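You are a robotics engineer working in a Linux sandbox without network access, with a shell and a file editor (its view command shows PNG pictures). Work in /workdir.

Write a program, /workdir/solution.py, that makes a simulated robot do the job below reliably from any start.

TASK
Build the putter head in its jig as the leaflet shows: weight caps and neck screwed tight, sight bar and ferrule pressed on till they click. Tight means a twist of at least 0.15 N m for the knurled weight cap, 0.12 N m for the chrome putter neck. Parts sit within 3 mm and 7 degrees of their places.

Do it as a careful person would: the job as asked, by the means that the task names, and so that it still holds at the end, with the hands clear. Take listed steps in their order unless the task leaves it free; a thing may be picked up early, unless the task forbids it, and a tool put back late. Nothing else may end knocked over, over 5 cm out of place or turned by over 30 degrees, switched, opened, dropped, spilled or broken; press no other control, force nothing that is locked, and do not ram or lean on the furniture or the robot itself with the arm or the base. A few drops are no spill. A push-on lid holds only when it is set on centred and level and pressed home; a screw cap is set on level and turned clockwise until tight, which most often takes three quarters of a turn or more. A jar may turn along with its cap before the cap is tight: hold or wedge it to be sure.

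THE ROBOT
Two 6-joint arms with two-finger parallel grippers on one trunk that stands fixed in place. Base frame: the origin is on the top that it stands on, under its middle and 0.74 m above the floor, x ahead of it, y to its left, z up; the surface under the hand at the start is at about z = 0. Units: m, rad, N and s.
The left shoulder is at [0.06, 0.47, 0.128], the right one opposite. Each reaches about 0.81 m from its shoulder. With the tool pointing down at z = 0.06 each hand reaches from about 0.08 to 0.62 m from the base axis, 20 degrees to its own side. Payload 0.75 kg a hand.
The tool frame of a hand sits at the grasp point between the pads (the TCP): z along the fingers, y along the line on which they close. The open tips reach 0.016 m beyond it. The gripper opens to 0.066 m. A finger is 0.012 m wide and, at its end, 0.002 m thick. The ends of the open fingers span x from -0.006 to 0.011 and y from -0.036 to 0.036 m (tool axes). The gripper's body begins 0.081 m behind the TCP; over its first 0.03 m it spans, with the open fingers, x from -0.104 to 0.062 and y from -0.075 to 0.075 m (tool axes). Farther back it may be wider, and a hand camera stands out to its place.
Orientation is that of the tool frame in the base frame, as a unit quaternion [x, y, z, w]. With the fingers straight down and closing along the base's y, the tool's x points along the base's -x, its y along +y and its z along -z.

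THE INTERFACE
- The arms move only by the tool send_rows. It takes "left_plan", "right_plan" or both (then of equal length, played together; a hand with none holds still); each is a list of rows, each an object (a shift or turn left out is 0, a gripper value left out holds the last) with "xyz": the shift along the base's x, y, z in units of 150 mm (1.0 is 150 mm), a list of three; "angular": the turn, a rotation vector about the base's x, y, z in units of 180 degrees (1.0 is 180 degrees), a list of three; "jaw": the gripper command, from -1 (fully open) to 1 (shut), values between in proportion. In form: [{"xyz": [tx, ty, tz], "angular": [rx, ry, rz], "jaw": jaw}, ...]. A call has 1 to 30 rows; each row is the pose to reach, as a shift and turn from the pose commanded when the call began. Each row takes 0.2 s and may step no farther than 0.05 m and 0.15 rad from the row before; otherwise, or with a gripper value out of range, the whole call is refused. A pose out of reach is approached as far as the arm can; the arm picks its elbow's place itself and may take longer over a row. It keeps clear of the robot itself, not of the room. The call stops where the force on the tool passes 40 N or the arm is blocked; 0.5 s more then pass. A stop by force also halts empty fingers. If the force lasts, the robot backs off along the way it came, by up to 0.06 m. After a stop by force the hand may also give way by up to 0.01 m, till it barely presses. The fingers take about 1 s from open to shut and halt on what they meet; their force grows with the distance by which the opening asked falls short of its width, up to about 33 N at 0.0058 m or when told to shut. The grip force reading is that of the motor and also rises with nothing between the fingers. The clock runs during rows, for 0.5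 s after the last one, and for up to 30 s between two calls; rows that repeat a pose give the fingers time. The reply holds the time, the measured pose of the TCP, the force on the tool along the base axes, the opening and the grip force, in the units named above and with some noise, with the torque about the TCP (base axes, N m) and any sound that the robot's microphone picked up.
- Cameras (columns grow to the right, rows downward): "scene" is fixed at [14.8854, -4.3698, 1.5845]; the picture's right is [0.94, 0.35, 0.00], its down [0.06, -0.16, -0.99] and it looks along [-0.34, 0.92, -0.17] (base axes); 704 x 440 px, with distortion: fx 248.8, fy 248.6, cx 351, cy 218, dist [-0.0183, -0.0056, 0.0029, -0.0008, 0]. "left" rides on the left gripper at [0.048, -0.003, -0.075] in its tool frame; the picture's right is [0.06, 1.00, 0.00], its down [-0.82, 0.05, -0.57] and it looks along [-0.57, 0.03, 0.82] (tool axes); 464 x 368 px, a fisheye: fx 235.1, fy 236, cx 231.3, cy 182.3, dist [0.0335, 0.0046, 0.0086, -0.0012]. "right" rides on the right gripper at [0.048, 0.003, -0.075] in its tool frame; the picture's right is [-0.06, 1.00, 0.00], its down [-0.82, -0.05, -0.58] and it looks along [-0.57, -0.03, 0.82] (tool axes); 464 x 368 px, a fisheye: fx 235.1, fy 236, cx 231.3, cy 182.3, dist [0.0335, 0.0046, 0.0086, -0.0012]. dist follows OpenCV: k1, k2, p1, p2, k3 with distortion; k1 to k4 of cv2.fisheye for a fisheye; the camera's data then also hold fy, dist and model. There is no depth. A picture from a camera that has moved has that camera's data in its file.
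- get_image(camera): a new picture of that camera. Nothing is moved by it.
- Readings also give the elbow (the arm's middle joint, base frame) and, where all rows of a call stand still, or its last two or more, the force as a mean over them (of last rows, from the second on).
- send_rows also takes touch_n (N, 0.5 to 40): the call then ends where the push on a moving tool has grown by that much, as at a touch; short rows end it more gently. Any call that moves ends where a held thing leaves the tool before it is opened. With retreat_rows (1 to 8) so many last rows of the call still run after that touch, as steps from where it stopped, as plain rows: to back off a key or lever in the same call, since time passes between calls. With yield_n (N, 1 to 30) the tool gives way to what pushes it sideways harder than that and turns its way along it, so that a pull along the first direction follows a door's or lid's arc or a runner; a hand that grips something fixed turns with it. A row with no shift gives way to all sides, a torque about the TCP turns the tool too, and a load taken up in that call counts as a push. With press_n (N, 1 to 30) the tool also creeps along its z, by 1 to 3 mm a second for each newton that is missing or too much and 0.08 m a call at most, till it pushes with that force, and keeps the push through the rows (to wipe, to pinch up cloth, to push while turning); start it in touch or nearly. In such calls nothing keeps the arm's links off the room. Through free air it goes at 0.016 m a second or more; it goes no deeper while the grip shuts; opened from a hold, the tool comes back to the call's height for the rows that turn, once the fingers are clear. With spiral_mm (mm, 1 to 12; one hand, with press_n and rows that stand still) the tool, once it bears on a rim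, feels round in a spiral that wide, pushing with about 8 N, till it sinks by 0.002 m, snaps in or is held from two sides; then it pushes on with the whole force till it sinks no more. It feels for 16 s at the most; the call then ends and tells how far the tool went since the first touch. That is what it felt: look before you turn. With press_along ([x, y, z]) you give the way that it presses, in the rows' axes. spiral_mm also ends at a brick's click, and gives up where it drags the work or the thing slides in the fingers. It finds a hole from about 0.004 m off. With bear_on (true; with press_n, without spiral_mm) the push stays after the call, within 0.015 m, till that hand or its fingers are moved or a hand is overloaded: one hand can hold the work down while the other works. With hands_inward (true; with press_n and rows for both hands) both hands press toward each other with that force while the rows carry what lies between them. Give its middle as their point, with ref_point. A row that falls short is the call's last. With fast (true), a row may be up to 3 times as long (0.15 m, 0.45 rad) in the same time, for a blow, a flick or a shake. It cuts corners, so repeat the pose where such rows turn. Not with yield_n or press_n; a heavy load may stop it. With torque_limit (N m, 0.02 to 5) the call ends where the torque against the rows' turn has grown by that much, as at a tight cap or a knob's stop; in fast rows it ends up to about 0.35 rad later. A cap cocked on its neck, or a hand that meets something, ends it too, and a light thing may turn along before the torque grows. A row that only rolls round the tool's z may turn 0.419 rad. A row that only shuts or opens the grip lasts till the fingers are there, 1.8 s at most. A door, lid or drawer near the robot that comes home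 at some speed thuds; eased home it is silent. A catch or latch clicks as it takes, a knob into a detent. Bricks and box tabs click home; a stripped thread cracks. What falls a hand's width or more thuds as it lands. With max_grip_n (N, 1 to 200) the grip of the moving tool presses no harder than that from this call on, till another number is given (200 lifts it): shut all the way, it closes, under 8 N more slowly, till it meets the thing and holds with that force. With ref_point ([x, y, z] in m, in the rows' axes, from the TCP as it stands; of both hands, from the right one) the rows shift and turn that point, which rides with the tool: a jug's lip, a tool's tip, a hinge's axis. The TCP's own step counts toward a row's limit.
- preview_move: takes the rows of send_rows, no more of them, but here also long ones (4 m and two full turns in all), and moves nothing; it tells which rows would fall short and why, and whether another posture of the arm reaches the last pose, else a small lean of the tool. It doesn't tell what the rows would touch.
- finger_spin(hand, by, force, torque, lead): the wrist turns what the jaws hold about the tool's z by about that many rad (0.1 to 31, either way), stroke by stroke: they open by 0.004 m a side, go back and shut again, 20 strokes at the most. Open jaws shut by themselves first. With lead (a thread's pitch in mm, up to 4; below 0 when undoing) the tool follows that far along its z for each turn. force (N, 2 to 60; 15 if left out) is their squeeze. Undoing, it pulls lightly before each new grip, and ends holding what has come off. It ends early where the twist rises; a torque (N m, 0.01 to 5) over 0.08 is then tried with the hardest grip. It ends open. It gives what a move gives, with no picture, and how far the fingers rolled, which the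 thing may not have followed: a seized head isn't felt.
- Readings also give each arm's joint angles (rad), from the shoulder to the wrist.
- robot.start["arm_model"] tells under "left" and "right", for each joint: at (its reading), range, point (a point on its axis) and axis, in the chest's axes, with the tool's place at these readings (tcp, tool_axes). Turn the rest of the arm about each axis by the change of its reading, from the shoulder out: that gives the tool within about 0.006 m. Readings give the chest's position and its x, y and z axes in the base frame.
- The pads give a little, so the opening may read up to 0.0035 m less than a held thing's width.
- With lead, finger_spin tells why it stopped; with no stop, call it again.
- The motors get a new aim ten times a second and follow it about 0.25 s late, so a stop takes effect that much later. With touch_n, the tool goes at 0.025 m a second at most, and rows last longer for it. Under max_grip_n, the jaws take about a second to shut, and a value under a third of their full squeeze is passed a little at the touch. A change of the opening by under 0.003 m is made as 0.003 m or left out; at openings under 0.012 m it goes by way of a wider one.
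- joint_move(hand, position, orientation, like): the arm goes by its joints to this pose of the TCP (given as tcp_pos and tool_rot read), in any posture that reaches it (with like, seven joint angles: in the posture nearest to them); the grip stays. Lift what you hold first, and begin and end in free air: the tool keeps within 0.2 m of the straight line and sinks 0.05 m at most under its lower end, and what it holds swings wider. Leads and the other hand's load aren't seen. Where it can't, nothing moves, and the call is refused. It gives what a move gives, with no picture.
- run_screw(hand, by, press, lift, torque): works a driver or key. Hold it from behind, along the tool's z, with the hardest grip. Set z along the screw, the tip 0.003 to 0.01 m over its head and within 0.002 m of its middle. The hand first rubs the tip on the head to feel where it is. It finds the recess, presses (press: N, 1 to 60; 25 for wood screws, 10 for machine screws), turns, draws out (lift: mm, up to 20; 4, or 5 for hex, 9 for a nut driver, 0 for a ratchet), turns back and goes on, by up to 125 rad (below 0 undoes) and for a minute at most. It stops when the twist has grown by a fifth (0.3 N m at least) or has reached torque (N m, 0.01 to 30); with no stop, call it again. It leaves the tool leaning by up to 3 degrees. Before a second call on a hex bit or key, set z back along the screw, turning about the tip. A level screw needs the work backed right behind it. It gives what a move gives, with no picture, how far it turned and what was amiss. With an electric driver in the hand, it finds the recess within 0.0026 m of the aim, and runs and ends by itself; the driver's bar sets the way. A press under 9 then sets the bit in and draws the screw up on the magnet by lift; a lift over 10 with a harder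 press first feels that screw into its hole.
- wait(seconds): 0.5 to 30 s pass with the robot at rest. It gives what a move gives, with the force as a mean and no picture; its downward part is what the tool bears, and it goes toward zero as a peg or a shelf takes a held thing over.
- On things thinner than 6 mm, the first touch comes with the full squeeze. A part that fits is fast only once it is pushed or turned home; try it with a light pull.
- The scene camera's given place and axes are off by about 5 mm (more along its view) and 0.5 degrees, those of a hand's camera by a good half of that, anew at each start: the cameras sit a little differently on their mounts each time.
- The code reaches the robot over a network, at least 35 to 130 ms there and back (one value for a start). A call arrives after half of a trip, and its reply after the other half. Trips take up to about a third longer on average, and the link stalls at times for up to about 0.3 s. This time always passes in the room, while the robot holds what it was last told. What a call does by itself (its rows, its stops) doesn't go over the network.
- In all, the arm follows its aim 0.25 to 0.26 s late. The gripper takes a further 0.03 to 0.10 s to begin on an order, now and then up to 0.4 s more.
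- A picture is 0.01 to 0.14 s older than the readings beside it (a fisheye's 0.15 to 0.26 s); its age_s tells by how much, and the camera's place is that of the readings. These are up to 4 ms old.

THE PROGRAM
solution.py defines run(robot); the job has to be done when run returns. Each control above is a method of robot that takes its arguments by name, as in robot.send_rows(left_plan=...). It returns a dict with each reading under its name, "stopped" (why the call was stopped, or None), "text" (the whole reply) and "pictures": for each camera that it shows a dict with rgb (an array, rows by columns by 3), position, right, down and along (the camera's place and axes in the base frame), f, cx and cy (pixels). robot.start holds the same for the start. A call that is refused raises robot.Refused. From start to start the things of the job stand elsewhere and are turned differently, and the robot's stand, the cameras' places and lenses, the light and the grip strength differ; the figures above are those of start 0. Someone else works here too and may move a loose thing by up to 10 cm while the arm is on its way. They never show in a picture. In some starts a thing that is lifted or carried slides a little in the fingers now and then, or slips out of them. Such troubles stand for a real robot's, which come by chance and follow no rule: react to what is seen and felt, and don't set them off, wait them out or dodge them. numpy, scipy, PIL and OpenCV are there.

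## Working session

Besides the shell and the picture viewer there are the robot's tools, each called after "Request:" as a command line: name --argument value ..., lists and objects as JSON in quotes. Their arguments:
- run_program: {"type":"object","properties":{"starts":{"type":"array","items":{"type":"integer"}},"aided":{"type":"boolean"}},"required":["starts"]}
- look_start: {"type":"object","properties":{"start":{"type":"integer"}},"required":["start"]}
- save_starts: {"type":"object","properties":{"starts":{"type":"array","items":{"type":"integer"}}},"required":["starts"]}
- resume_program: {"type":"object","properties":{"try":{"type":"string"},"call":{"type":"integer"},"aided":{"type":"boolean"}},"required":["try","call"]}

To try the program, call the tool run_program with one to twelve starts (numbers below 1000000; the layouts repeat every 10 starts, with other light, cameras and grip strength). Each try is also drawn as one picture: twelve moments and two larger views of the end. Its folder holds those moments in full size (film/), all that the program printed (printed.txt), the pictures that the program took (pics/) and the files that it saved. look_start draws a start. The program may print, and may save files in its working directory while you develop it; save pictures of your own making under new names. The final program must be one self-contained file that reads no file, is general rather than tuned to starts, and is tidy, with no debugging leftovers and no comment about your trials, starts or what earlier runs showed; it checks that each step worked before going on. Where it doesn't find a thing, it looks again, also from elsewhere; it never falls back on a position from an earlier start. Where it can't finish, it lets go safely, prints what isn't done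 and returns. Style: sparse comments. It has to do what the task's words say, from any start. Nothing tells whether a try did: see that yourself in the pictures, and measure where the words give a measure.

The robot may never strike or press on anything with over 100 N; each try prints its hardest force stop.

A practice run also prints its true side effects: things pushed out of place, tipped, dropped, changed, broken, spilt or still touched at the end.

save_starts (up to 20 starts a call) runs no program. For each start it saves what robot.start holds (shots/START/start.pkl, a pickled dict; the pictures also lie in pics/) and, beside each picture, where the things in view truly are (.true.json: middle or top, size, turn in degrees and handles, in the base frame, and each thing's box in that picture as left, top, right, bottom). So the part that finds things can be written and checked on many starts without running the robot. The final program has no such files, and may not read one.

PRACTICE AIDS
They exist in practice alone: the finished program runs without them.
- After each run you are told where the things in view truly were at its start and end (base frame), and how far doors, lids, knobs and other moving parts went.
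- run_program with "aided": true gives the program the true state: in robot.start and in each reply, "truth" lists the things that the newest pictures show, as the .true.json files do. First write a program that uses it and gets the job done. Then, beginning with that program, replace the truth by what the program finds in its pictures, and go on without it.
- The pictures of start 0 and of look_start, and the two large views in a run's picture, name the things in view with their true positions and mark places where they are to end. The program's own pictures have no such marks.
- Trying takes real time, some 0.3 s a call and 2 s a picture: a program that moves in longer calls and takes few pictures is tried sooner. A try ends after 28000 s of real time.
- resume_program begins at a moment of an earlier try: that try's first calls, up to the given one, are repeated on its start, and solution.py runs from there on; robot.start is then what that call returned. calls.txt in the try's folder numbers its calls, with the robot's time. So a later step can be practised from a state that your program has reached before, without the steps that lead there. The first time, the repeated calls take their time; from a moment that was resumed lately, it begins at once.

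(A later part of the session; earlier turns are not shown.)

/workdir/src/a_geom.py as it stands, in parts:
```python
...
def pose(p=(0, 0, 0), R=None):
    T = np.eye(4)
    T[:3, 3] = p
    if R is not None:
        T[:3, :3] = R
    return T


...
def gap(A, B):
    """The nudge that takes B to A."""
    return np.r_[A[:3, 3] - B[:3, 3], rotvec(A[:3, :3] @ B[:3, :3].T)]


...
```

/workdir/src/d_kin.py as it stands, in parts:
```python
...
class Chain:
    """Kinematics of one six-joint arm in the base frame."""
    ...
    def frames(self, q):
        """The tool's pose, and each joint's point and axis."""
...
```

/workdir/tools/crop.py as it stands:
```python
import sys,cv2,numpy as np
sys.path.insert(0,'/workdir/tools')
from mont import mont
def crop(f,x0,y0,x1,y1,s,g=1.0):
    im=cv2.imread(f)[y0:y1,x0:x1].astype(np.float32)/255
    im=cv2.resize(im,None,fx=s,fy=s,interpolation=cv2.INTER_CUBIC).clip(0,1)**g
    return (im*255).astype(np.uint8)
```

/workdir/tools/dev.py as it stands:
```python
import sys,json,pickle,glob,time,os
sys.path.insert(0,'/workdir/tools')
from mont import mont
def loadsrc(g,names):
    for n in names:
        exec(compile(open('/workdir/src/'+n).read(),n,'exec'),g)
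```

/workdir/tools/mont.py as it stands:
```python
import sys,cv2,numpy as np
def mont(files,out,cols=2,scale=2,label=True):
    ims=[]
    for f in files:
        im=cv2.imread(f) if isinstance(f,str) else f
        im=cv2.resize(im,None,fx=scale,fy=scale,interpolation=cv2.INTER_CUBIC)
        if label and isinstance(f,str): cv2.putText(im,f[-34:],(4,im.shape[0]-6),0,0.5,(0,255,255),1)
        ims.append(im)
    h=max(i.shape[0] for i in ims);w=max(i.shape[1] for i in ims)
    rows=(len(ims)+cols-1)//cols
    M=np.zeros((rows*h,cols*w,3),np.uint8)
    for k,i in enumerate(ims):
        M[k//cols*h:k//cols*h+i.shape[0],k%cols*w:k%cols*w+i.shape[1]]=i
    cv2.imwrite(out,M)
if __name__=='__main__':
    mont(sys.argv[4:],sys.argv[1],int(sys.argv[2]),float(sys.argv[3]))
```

View /workdir/view/a.png

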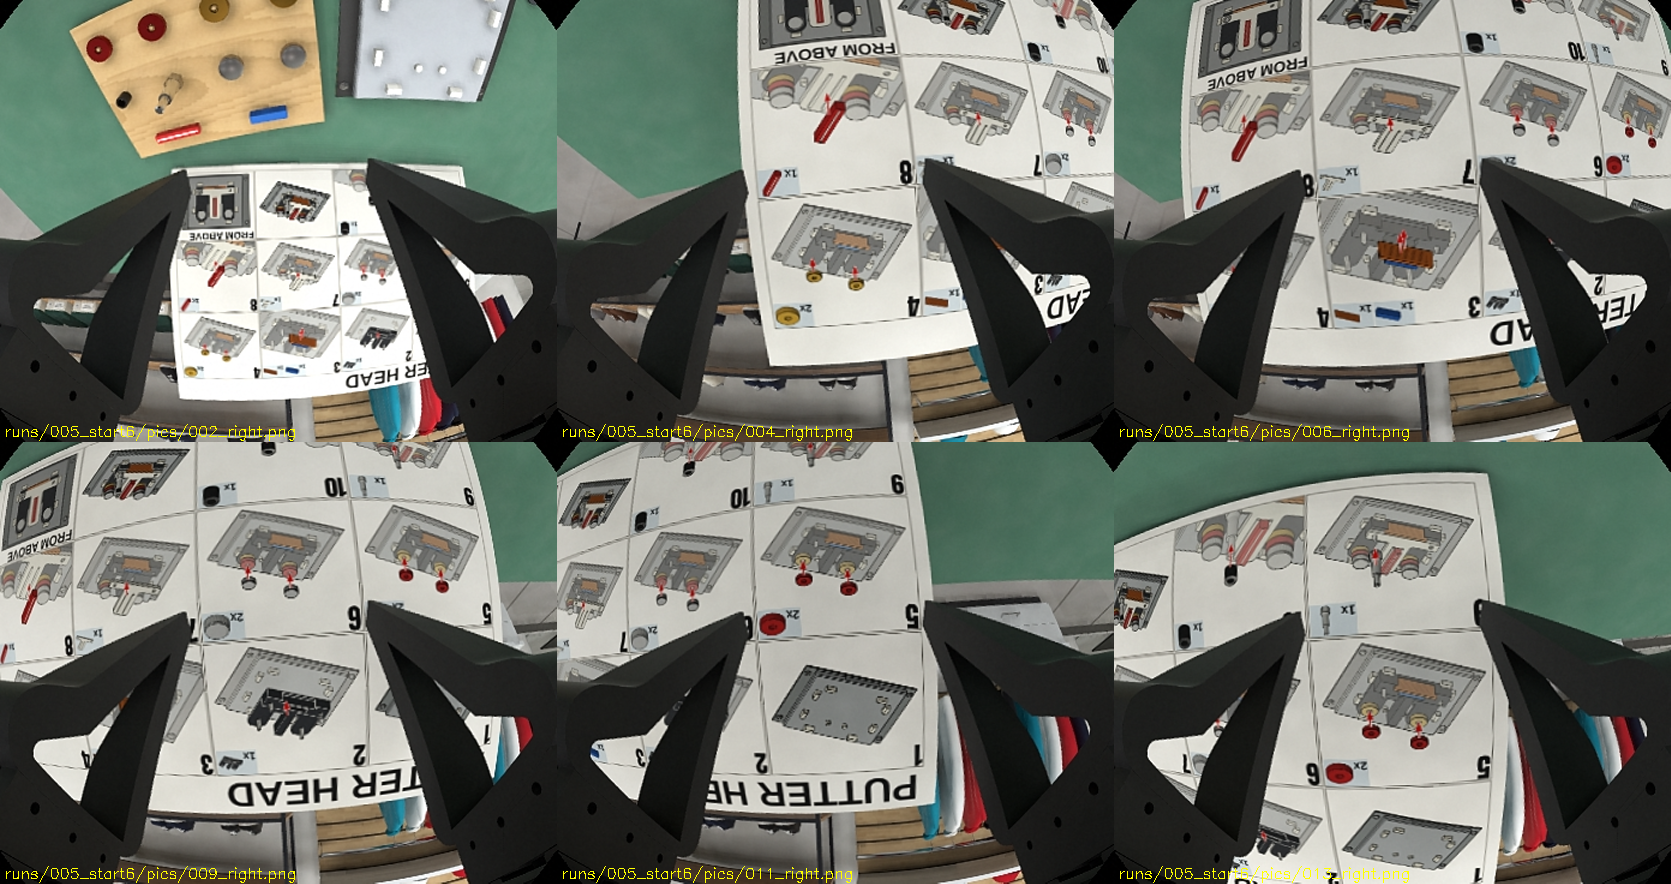

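View /workdir/view/b.png

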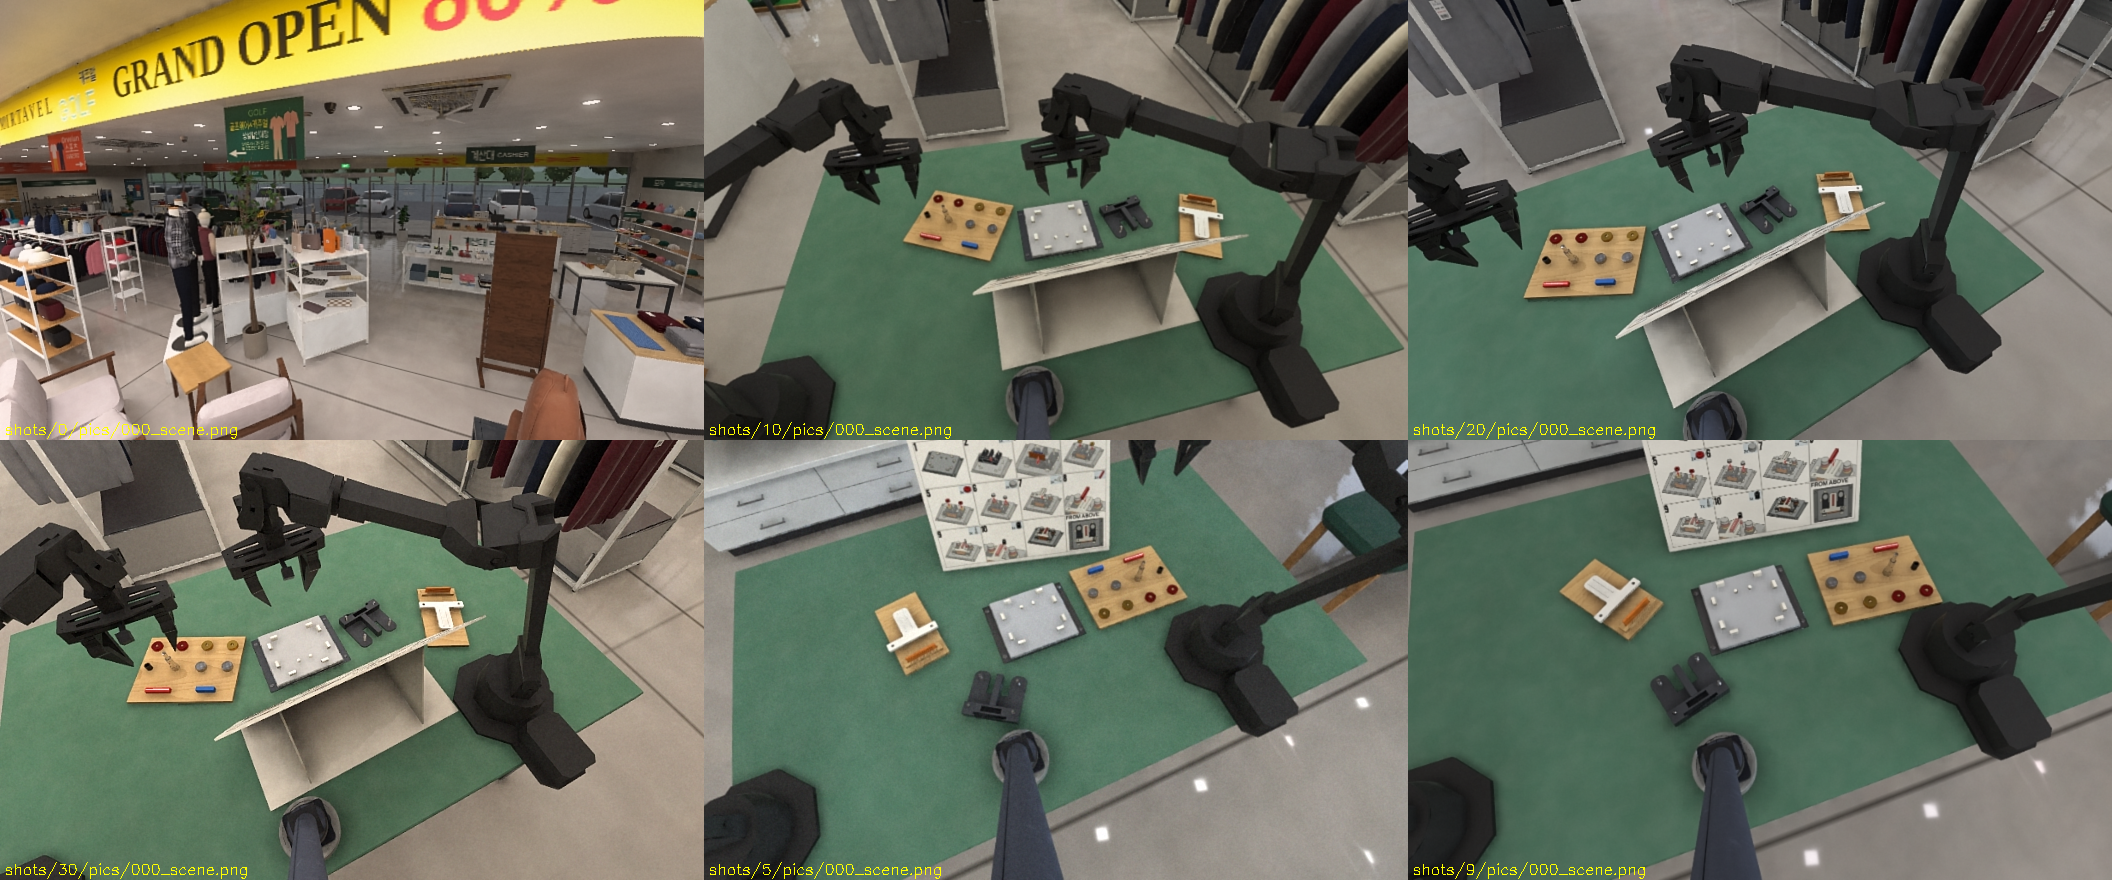

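```bash
cd /workdir && cat /tmp/t.py | head -60; python3 - <<'E'
import sys;sys.path.insert(0,'/workdir/tools')
from dev import *
loadsrc(globals(),['a_geom.py','d_kin.py'])
np.set_printoptions(suppress=True,linewidth=170,precision=5)
st=pickle.load(open('shots/6/start.pkl','rb'))
print(st['arm_model']['right'])
L=pickle.load(open('runs/007_start6/log.pkl','rb'))
c=Chain(st,'right')
print(L[3]['d'])
for l in L[2:60:6]:
    if l['kind']!='rows' or l['arm']!='right':continue
    d=l['d'];q=np.array(d['right_joint angles'])[c.JOINTS];T=pose(d['right_tcp_pos'],Rotation.from_quat(d['right_tool_rot']).as_matrix())
    print(q,gap(c.frames(q)[0],T)*1e3)
p=[l for l in L if l['kind']=='pic'][0]['d']['pictures']['right'];print({k:v for k,v in p.items() if k!='rgb'})
E
```

```text
import sys;sys.path.insert(0,'/workdir/tools')
from dev import *
loadsrc(globals(),['a_geom.py','../tools/pmodels.py','c_see.py','d_kin.py'])
np.set_printoptions(suppress=True,linewidth=170,precision=2)
st=pickle.load(open('/workdir/shots/6/start.pkl','rb'))
for side in ('right','left'):
  ch=Chain(st,side);D=[]
  for run in ('005','006','007'):
    prev=None
    for l in pickle.load(open(f'/workdir/runs/{run}_start6/log.pkl','rb')):
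        if l['kind']!='rows' or l['arm']!=side: continue
        d=l['d'];q=np.array(d[side+'_joint angles'])[ch.JOINTS]
        T=pose(d[side+'_tcp_pos'],Rotation.from_quat(d[side+'_tool_rot']).as_matrix())
        qm=ch.solve(T,q);C=pose(l['cp'],l['cR']);qc=ch.solve(C,q)
        if qc is None: prev=None;continue
        if prev is not None:
            qb=ch.solve(nudged(C,gap(prev[1],C)*0.1),qc)
            _,J=ch.jacobian(qm);_,P,A=ch.frames(qm)
            f=np.array(d[side+'_ft_force']);tq=np.array(d[side+'_wrist_torque']);tau=np.c_[np.cross(A,P[4]-P)@f,J[:3].T@f,A@tq]
            ok=(np.abs(qm-prev[0])>0.004)&(np.sign(qc-qb)==np.sign(qm-prev[0]))&((np.abs(qc-qb)>0.003)|(norm(gap(prev[1],C))<0.01))
            lever=[[np.cross(x-P[j],-UP)@A[j] for x in (P[2],P[4],T[:3,3])] for j in range(6)]
            D.append((qm-qc,np.sign(qm-prev[0]),ok,tau,np.array(lever),np.linalg.inv(J)@np.block([[np.eye(3),np.zeros((3,3))],[np.zeros((3,3)),T[:3,:3]]]),qm-q))
        prev=(qm,C)
  lag,sg,ok,tau,lev,Ji,dq=(np.array(x) for x in zip(*D))
  print(side,len(lag),'dq',np.abs(dq).mean(0)*1e3)
  # lag = sag + friction + Jinv*offset
  nl={0:[],1:[0,1,2],2:[1,2],3:[2],4:[2],5:[]}
  rows=[];y=[];who=[];cols=[]
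  for j in range(6): cols+=[(j,'s')]+[(j,k) for k in nl[j]]+([(j,'sl')] if j in(0,1,2) else [])
  for i in range(len(lag)):
    for j in range(6):
        if ok[i,j]:
            r=[0 if c[0]!=j else -sg[i,j] if c[1]=='s' else -sg[i,j]*abs(lev[i,max(j,1),1]) if c[1]=='sl' else lev[i,j,c[1]] for c in cols]
            rows.append(np.r_[r,Ji[i,j]]);y.append(lag[i,j]*1e3);who.append(j)
  A=np.array(rows);y=np.array(y);who=np.array(who);w=np.ones(len(y))
  for _ in range(8):
    x=np.linalg.lstsq(A*w[:,None],y*w,rcond=None)[0];r=y-A@x;w=1/np.sqrt(1+(r/1.5)**2)
  print([(c,float(round(v,1))) for c,v in zip(cols,x)],x[-6:]);print('res',[np.round([np.median(abs(r[who==j])),(who==j).sum()],2).tolist() for j in range(6)])

  lag=lag-Ji@x[-6:]*1e-3
  for j in range(6):
   for m in range(3):
    B=np.c_[lag[:,j],lev[:,j][:,nl[j]],np.ones(len(lag))];k=np.linalg.lstsq(B,tau[:,j,m],rcond=None)[0]
    if side=='right':print(j,m,'kp',k,'res',(tau[:,j,m]-B@k).std().round(3),'tau sd',tau[:,j,m].std().round(3))
  if side=='right':
    for i in range(0,45): print(lag[i]*1e3,sg[i]*ok[i],lev[i,1],lev[i,4,2].round(2))
{'at': [0.47595, -0.45082, 0.0, 1.87675, 0.00052, 1.73049, 0.47421], 'range': [[-3.05433, 3.05433], [-1.81514, 1.22173], [0.0, 0.0], [0.03491, 3.10669], [-3.05433, 3.05433], [-1.8326, 2.19911], [-3.05433, 3.05433]], 'point': [[0.06, -0.47, -0.048], [0.06, -0.47, 0.0], [0.06, -0.47, 0.0], [-0.0085, -0.5053, 0.296], [0.1674, -0.4146, 0.3249], [0.2553, -0.3693, 0.3393], [0.2539, -0.37, 0.2346]], 'axis': [[0.0, 0.0, 1.0], [-0.4582, 0.8888, 0.0], [0.0, 0.0, 0.0], [-0.4582, 0.8888, 0.0], [0.8795, 0.4535, 0.1442], [-0.4583, 0.8888, 0.0005], [-0.0135, -0.0064, -0.9999]], 'slides': [False, False, False, False, False, False, False], 'tcp': [0.2527, -0.3706, 0.1396], 'tool_axes': [[-0.9999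, -0.0011, 0.0127], [-0.0012, 1.0, -0.0064], [-0.0127, -0.0064, -0.9999]]}
{'stopped': None, 'text': "time: 11.5\nleft_tcp_pos: [0.2996, 0.2987, 0.1997]\nleft_tool_rot: [0.005, 1.0, 0.006, 0.003]\nleft_ft_force: [3.6, -3.5, 2.2]\nleft_mean force: [4.22, -3.23, 1.77]\nleft_wrist_torque: [0.03, 0.04, -0.05]\nleft_gripper_width: 0.066\nleft_gripper_force: 0.0\nleft_joint angles: [0.63, -0.204, 0.0, 1.892, -0.012, 1.459, 0.62]\nleft_elbow: [0.058, 0.472, 0.434]\nright_tcp_pos: [0.2837, -0.1388, 0.0773]\nright_tool_rot: [0.003, 0.976, -0.004, -0.216]\nright_ft_force: [-4.8, -5.6, -0.6]\nright_mean force: [-4.99, -5.56, -0.37]\nright_wrist_torque: [0.04, -0.08, -0.03]\nright_gripper_width: 0.066\nright_gripper_force: 0.0\nright_joint angles: [0.824, 0.424, 0.0, 1.553, 0.311, 1.48, 0.752]\nright_elbow: [0.1811, -0.3399, 0.377]\nright joints allow a turn about the tool's z of: [2.269, -3.665]\nchest position: [0.0, -0.0001, 0.1279]\nchest axes: [[1.0, 0.0, 0.0], [0.0, 1.0, 0.0], [0.0, 0.0, 1.0]]\nhead pan, tilt: [-0.401, 1.187]", 'time': 11.5, 'left_tcp_pos': [0.2996, 0.2987, 0.1997], 'left_tool_rot': [0.005, 1.0, 0.006, 0.003], 'left_ft_force': [3.6, -3.5, 2.2], 'left_mean force': [4.22, -3.23, 1.77], 'left_wrist_torque': [0.03, 0.04, -0.05], 'left_gripper_width': 0.066, 'left_gripper_force': 0.0, 'left_joint angles': [0.63, -0.204, 0.0, 1.892, -0.012, 1.459, 0.62], 'left_elbow': [0.058, 0.472, 0.434], 'right_tcp_pos': [0.2837, -0.1388, 0.0773], 'right_tool_rot': [0.003, 0.976, -0.004, -0.216], 'right_ft_force': [-4.8, -5.6, -0.6], 'right_mean force': [-4.99, -5.56, -0.37], 'right_wrist_torque': [0.04, -0.08, -0.03], 'right_gripper_width': 0.066, 'right_gripper_force': 0.0, 'right_joint angles': [0.824, 0.424, 0.0, 1.553, 0.311, 1.48, 0.752], 'right_elbow': [0.1811, -0.3399, 0.377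], "right joints allow a turn about the tool's z of": [2.269, -3.665], 'chest position': [0.0, -0.0001, 0.1279], 'chest axes': [[1.0, 0.0, 0.0], [0.0, 1.0, 0.0], [0.0, 0.0, 1.0]], 'head pan, tilt': [-0.401, 1.187]}
[0.824 0.422 1.555 0.311 1.48  0.752] [-0.06898 -0.08654  0.31243  1.74545 -1.19735  1.0789 ]
[ 0.981  0.26   1.761 -0.002  1.136  0.635] [ 0.38787 -0.24999 -0.01771 -0.10142 -1.43757 -1.51704]
[ 0.974  0.258  1.752  0.01   1.166 -1.471] [ 0.11516 -0.39283  0.03367 -0.84382  0.39588  0.96341]
[ 0.974  0.258  1.759  0.007  1.14  -0.08 ] [ 0.01055  0.01015  0.43553  2.20188 -1.01309  0.3919 ]
[ 0.965  0.286  1.78  -0.002  1.082  0.967] [ 0.15988 -0.03669 -0.14811 -0.37197 -0.55576  0.28417]
{'position': array([ 0.2722, -0.1341,  0.1657]), 'right': array([ 0.0583,  0.9976, -0.0361]), 'down': array([ 0.983 , -0.0511,  0.1761]), 'along': array([ 0.1739, -0.0458, -0.9837]), 'f': 235.1, 'cx': 231.3, 'cy': 182.3, 'fy': 236.0, 'dist': array([ 0.0335,  0.0046,  0.0086, -0.0012]), 'model': 'fisheye', 'age_s': 0.218}
```

```bash
cd /workdir && ls runs/006_start6/pics/*.png | tr '\n' ' ' | sed 's#runs/006_start6/pics/##g'; python3 - <<'E'
import sys,glob;sys.path.insert(0,'tools')
from crop import *
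F=sorted(glob.glob('runs/006_start6/pics/*_right.png')+glob.glob('runs/006_start6/pics/*_left.png'))[2:]
mont([crop(F[i],100,0,360,215,2.4) for i in (13,14,15,16,17,18,19,20,21)],'view/a.png',3,1)
E
```

```text
000_left.png 000_right.png 000_scene.png 002_right.png 004_right.png 007_right.png 009_right.png 012_right.png 014_right.png 017_right.png 019_right.png 021_right.png 024_right.png 026_right.png 029_right.png 031_right.png 035_right.png 037_right.png 040_right.png 042_right.png 045_right.png 047_right.png 051_right.png 053_right.png 056_right.png 058_right.png 062_left.png 064_left.png 066_left.png 069_left.png 071_left.png 074_left.png 076_left.png 079_left.png 081_left.png 083_left.png 086_left.png 088_left.png 091_left.png 
```

View /workdir/view/a.png

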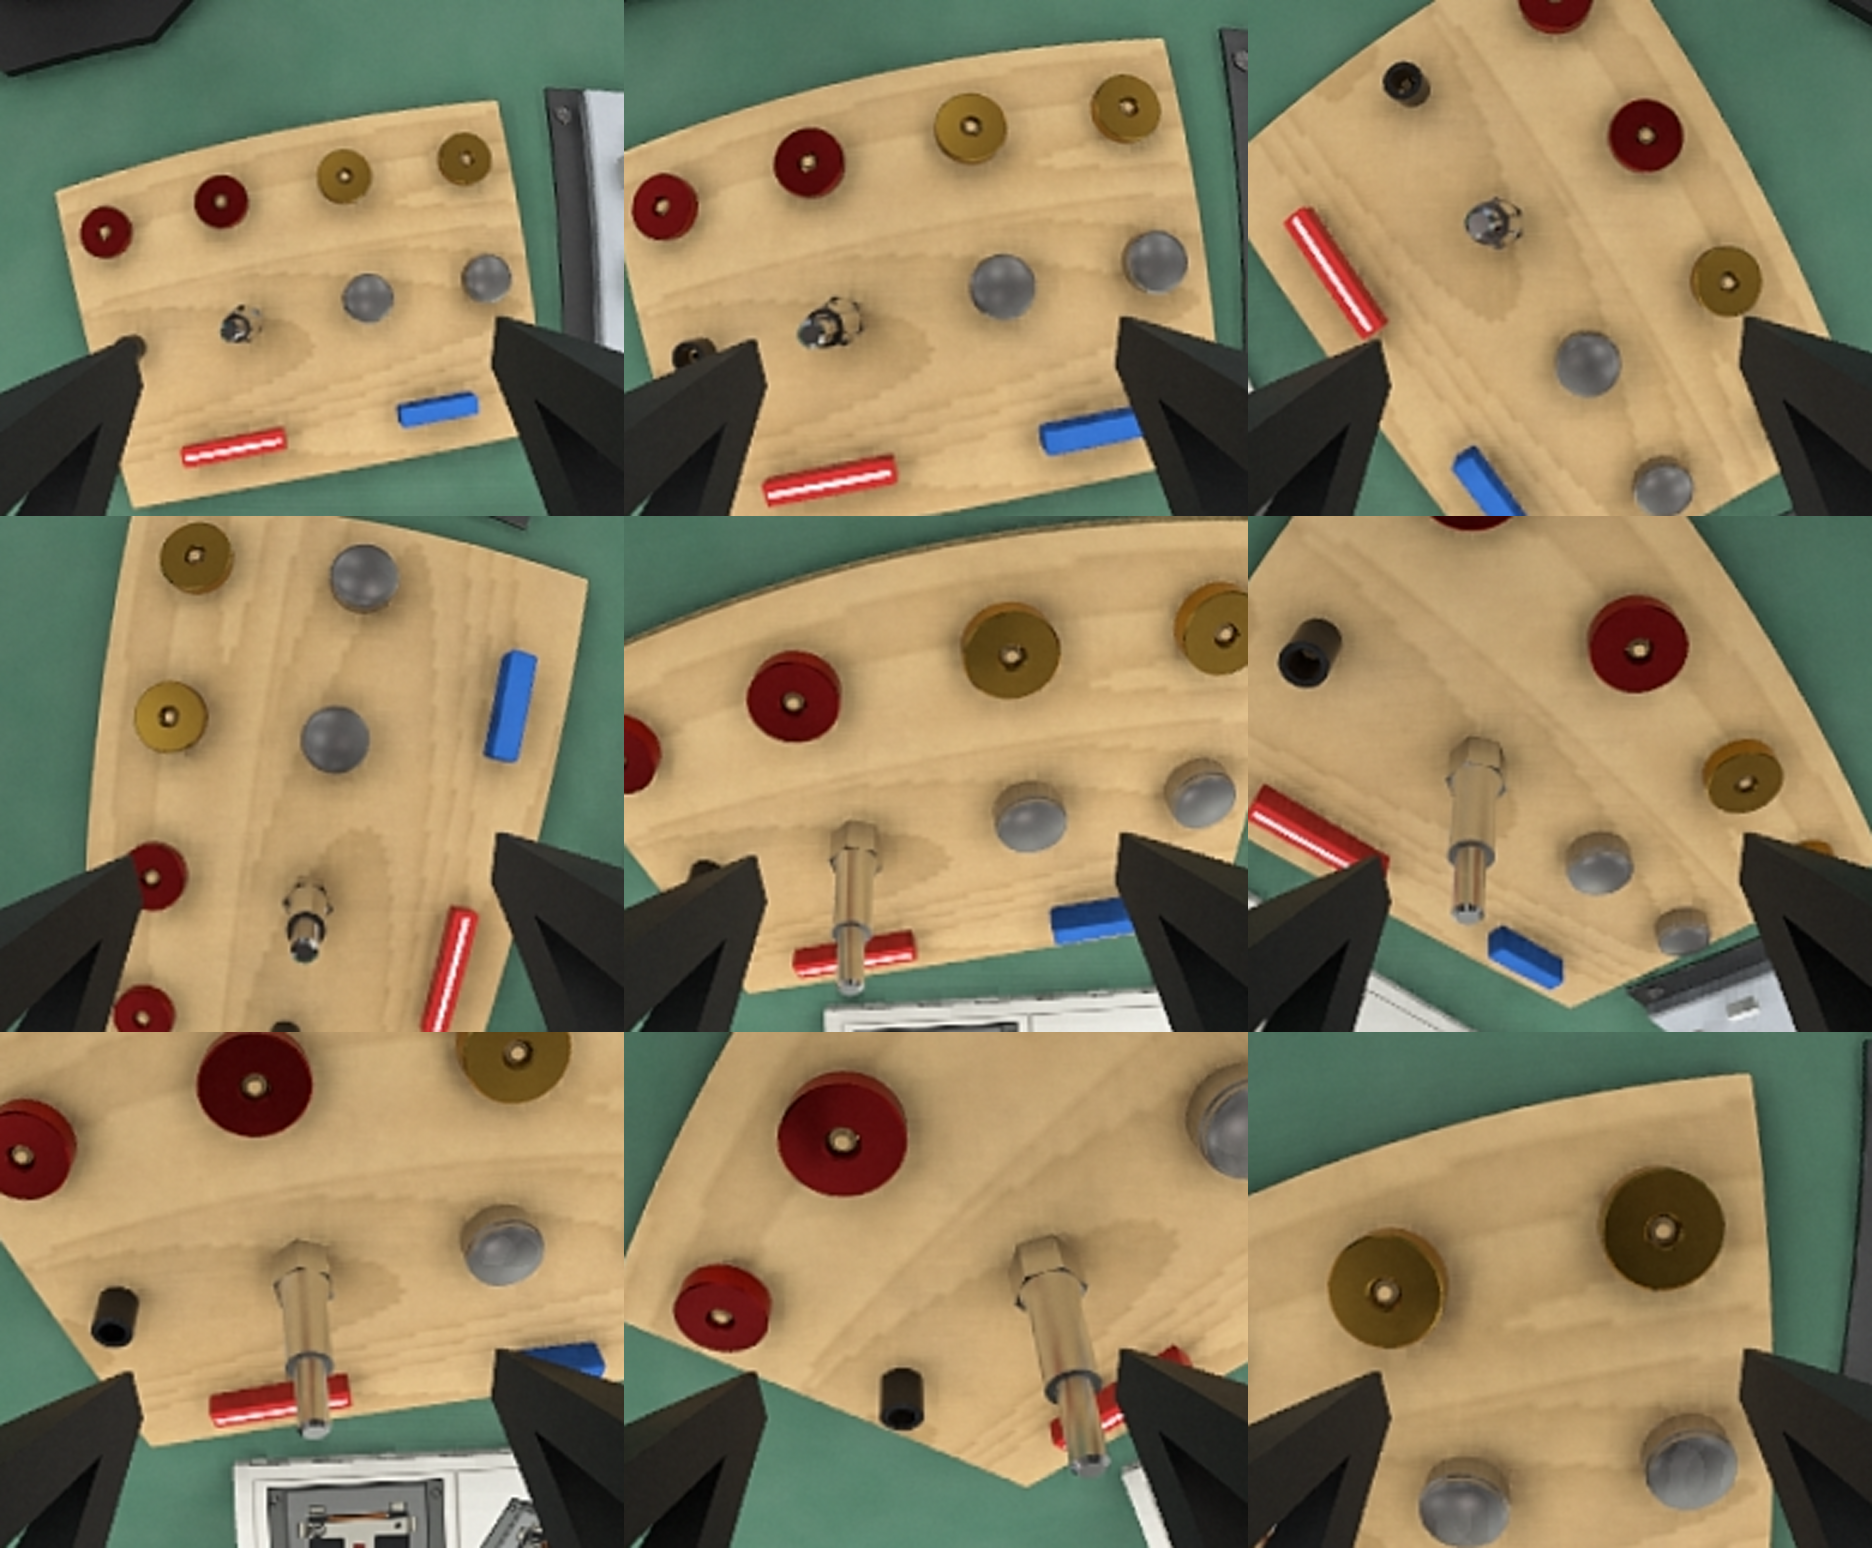

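```bash
cd /workdir && python3 - <<'E'
import sys,glob;sys.path.insert(0,'tools')
from crop import *
F=sorted(glob.glob('runs/006_start6/pics/*_right.png')+glob.glob('runs/006_start6/pics/*_left.png'))[2:]
mont([crop(F[i],100,0,360,215,2.2,0.7) for i in (24,26,28,29,30,31,32,34,35)],'view/a.png',3,1)
E
```

```text
(no output)
```

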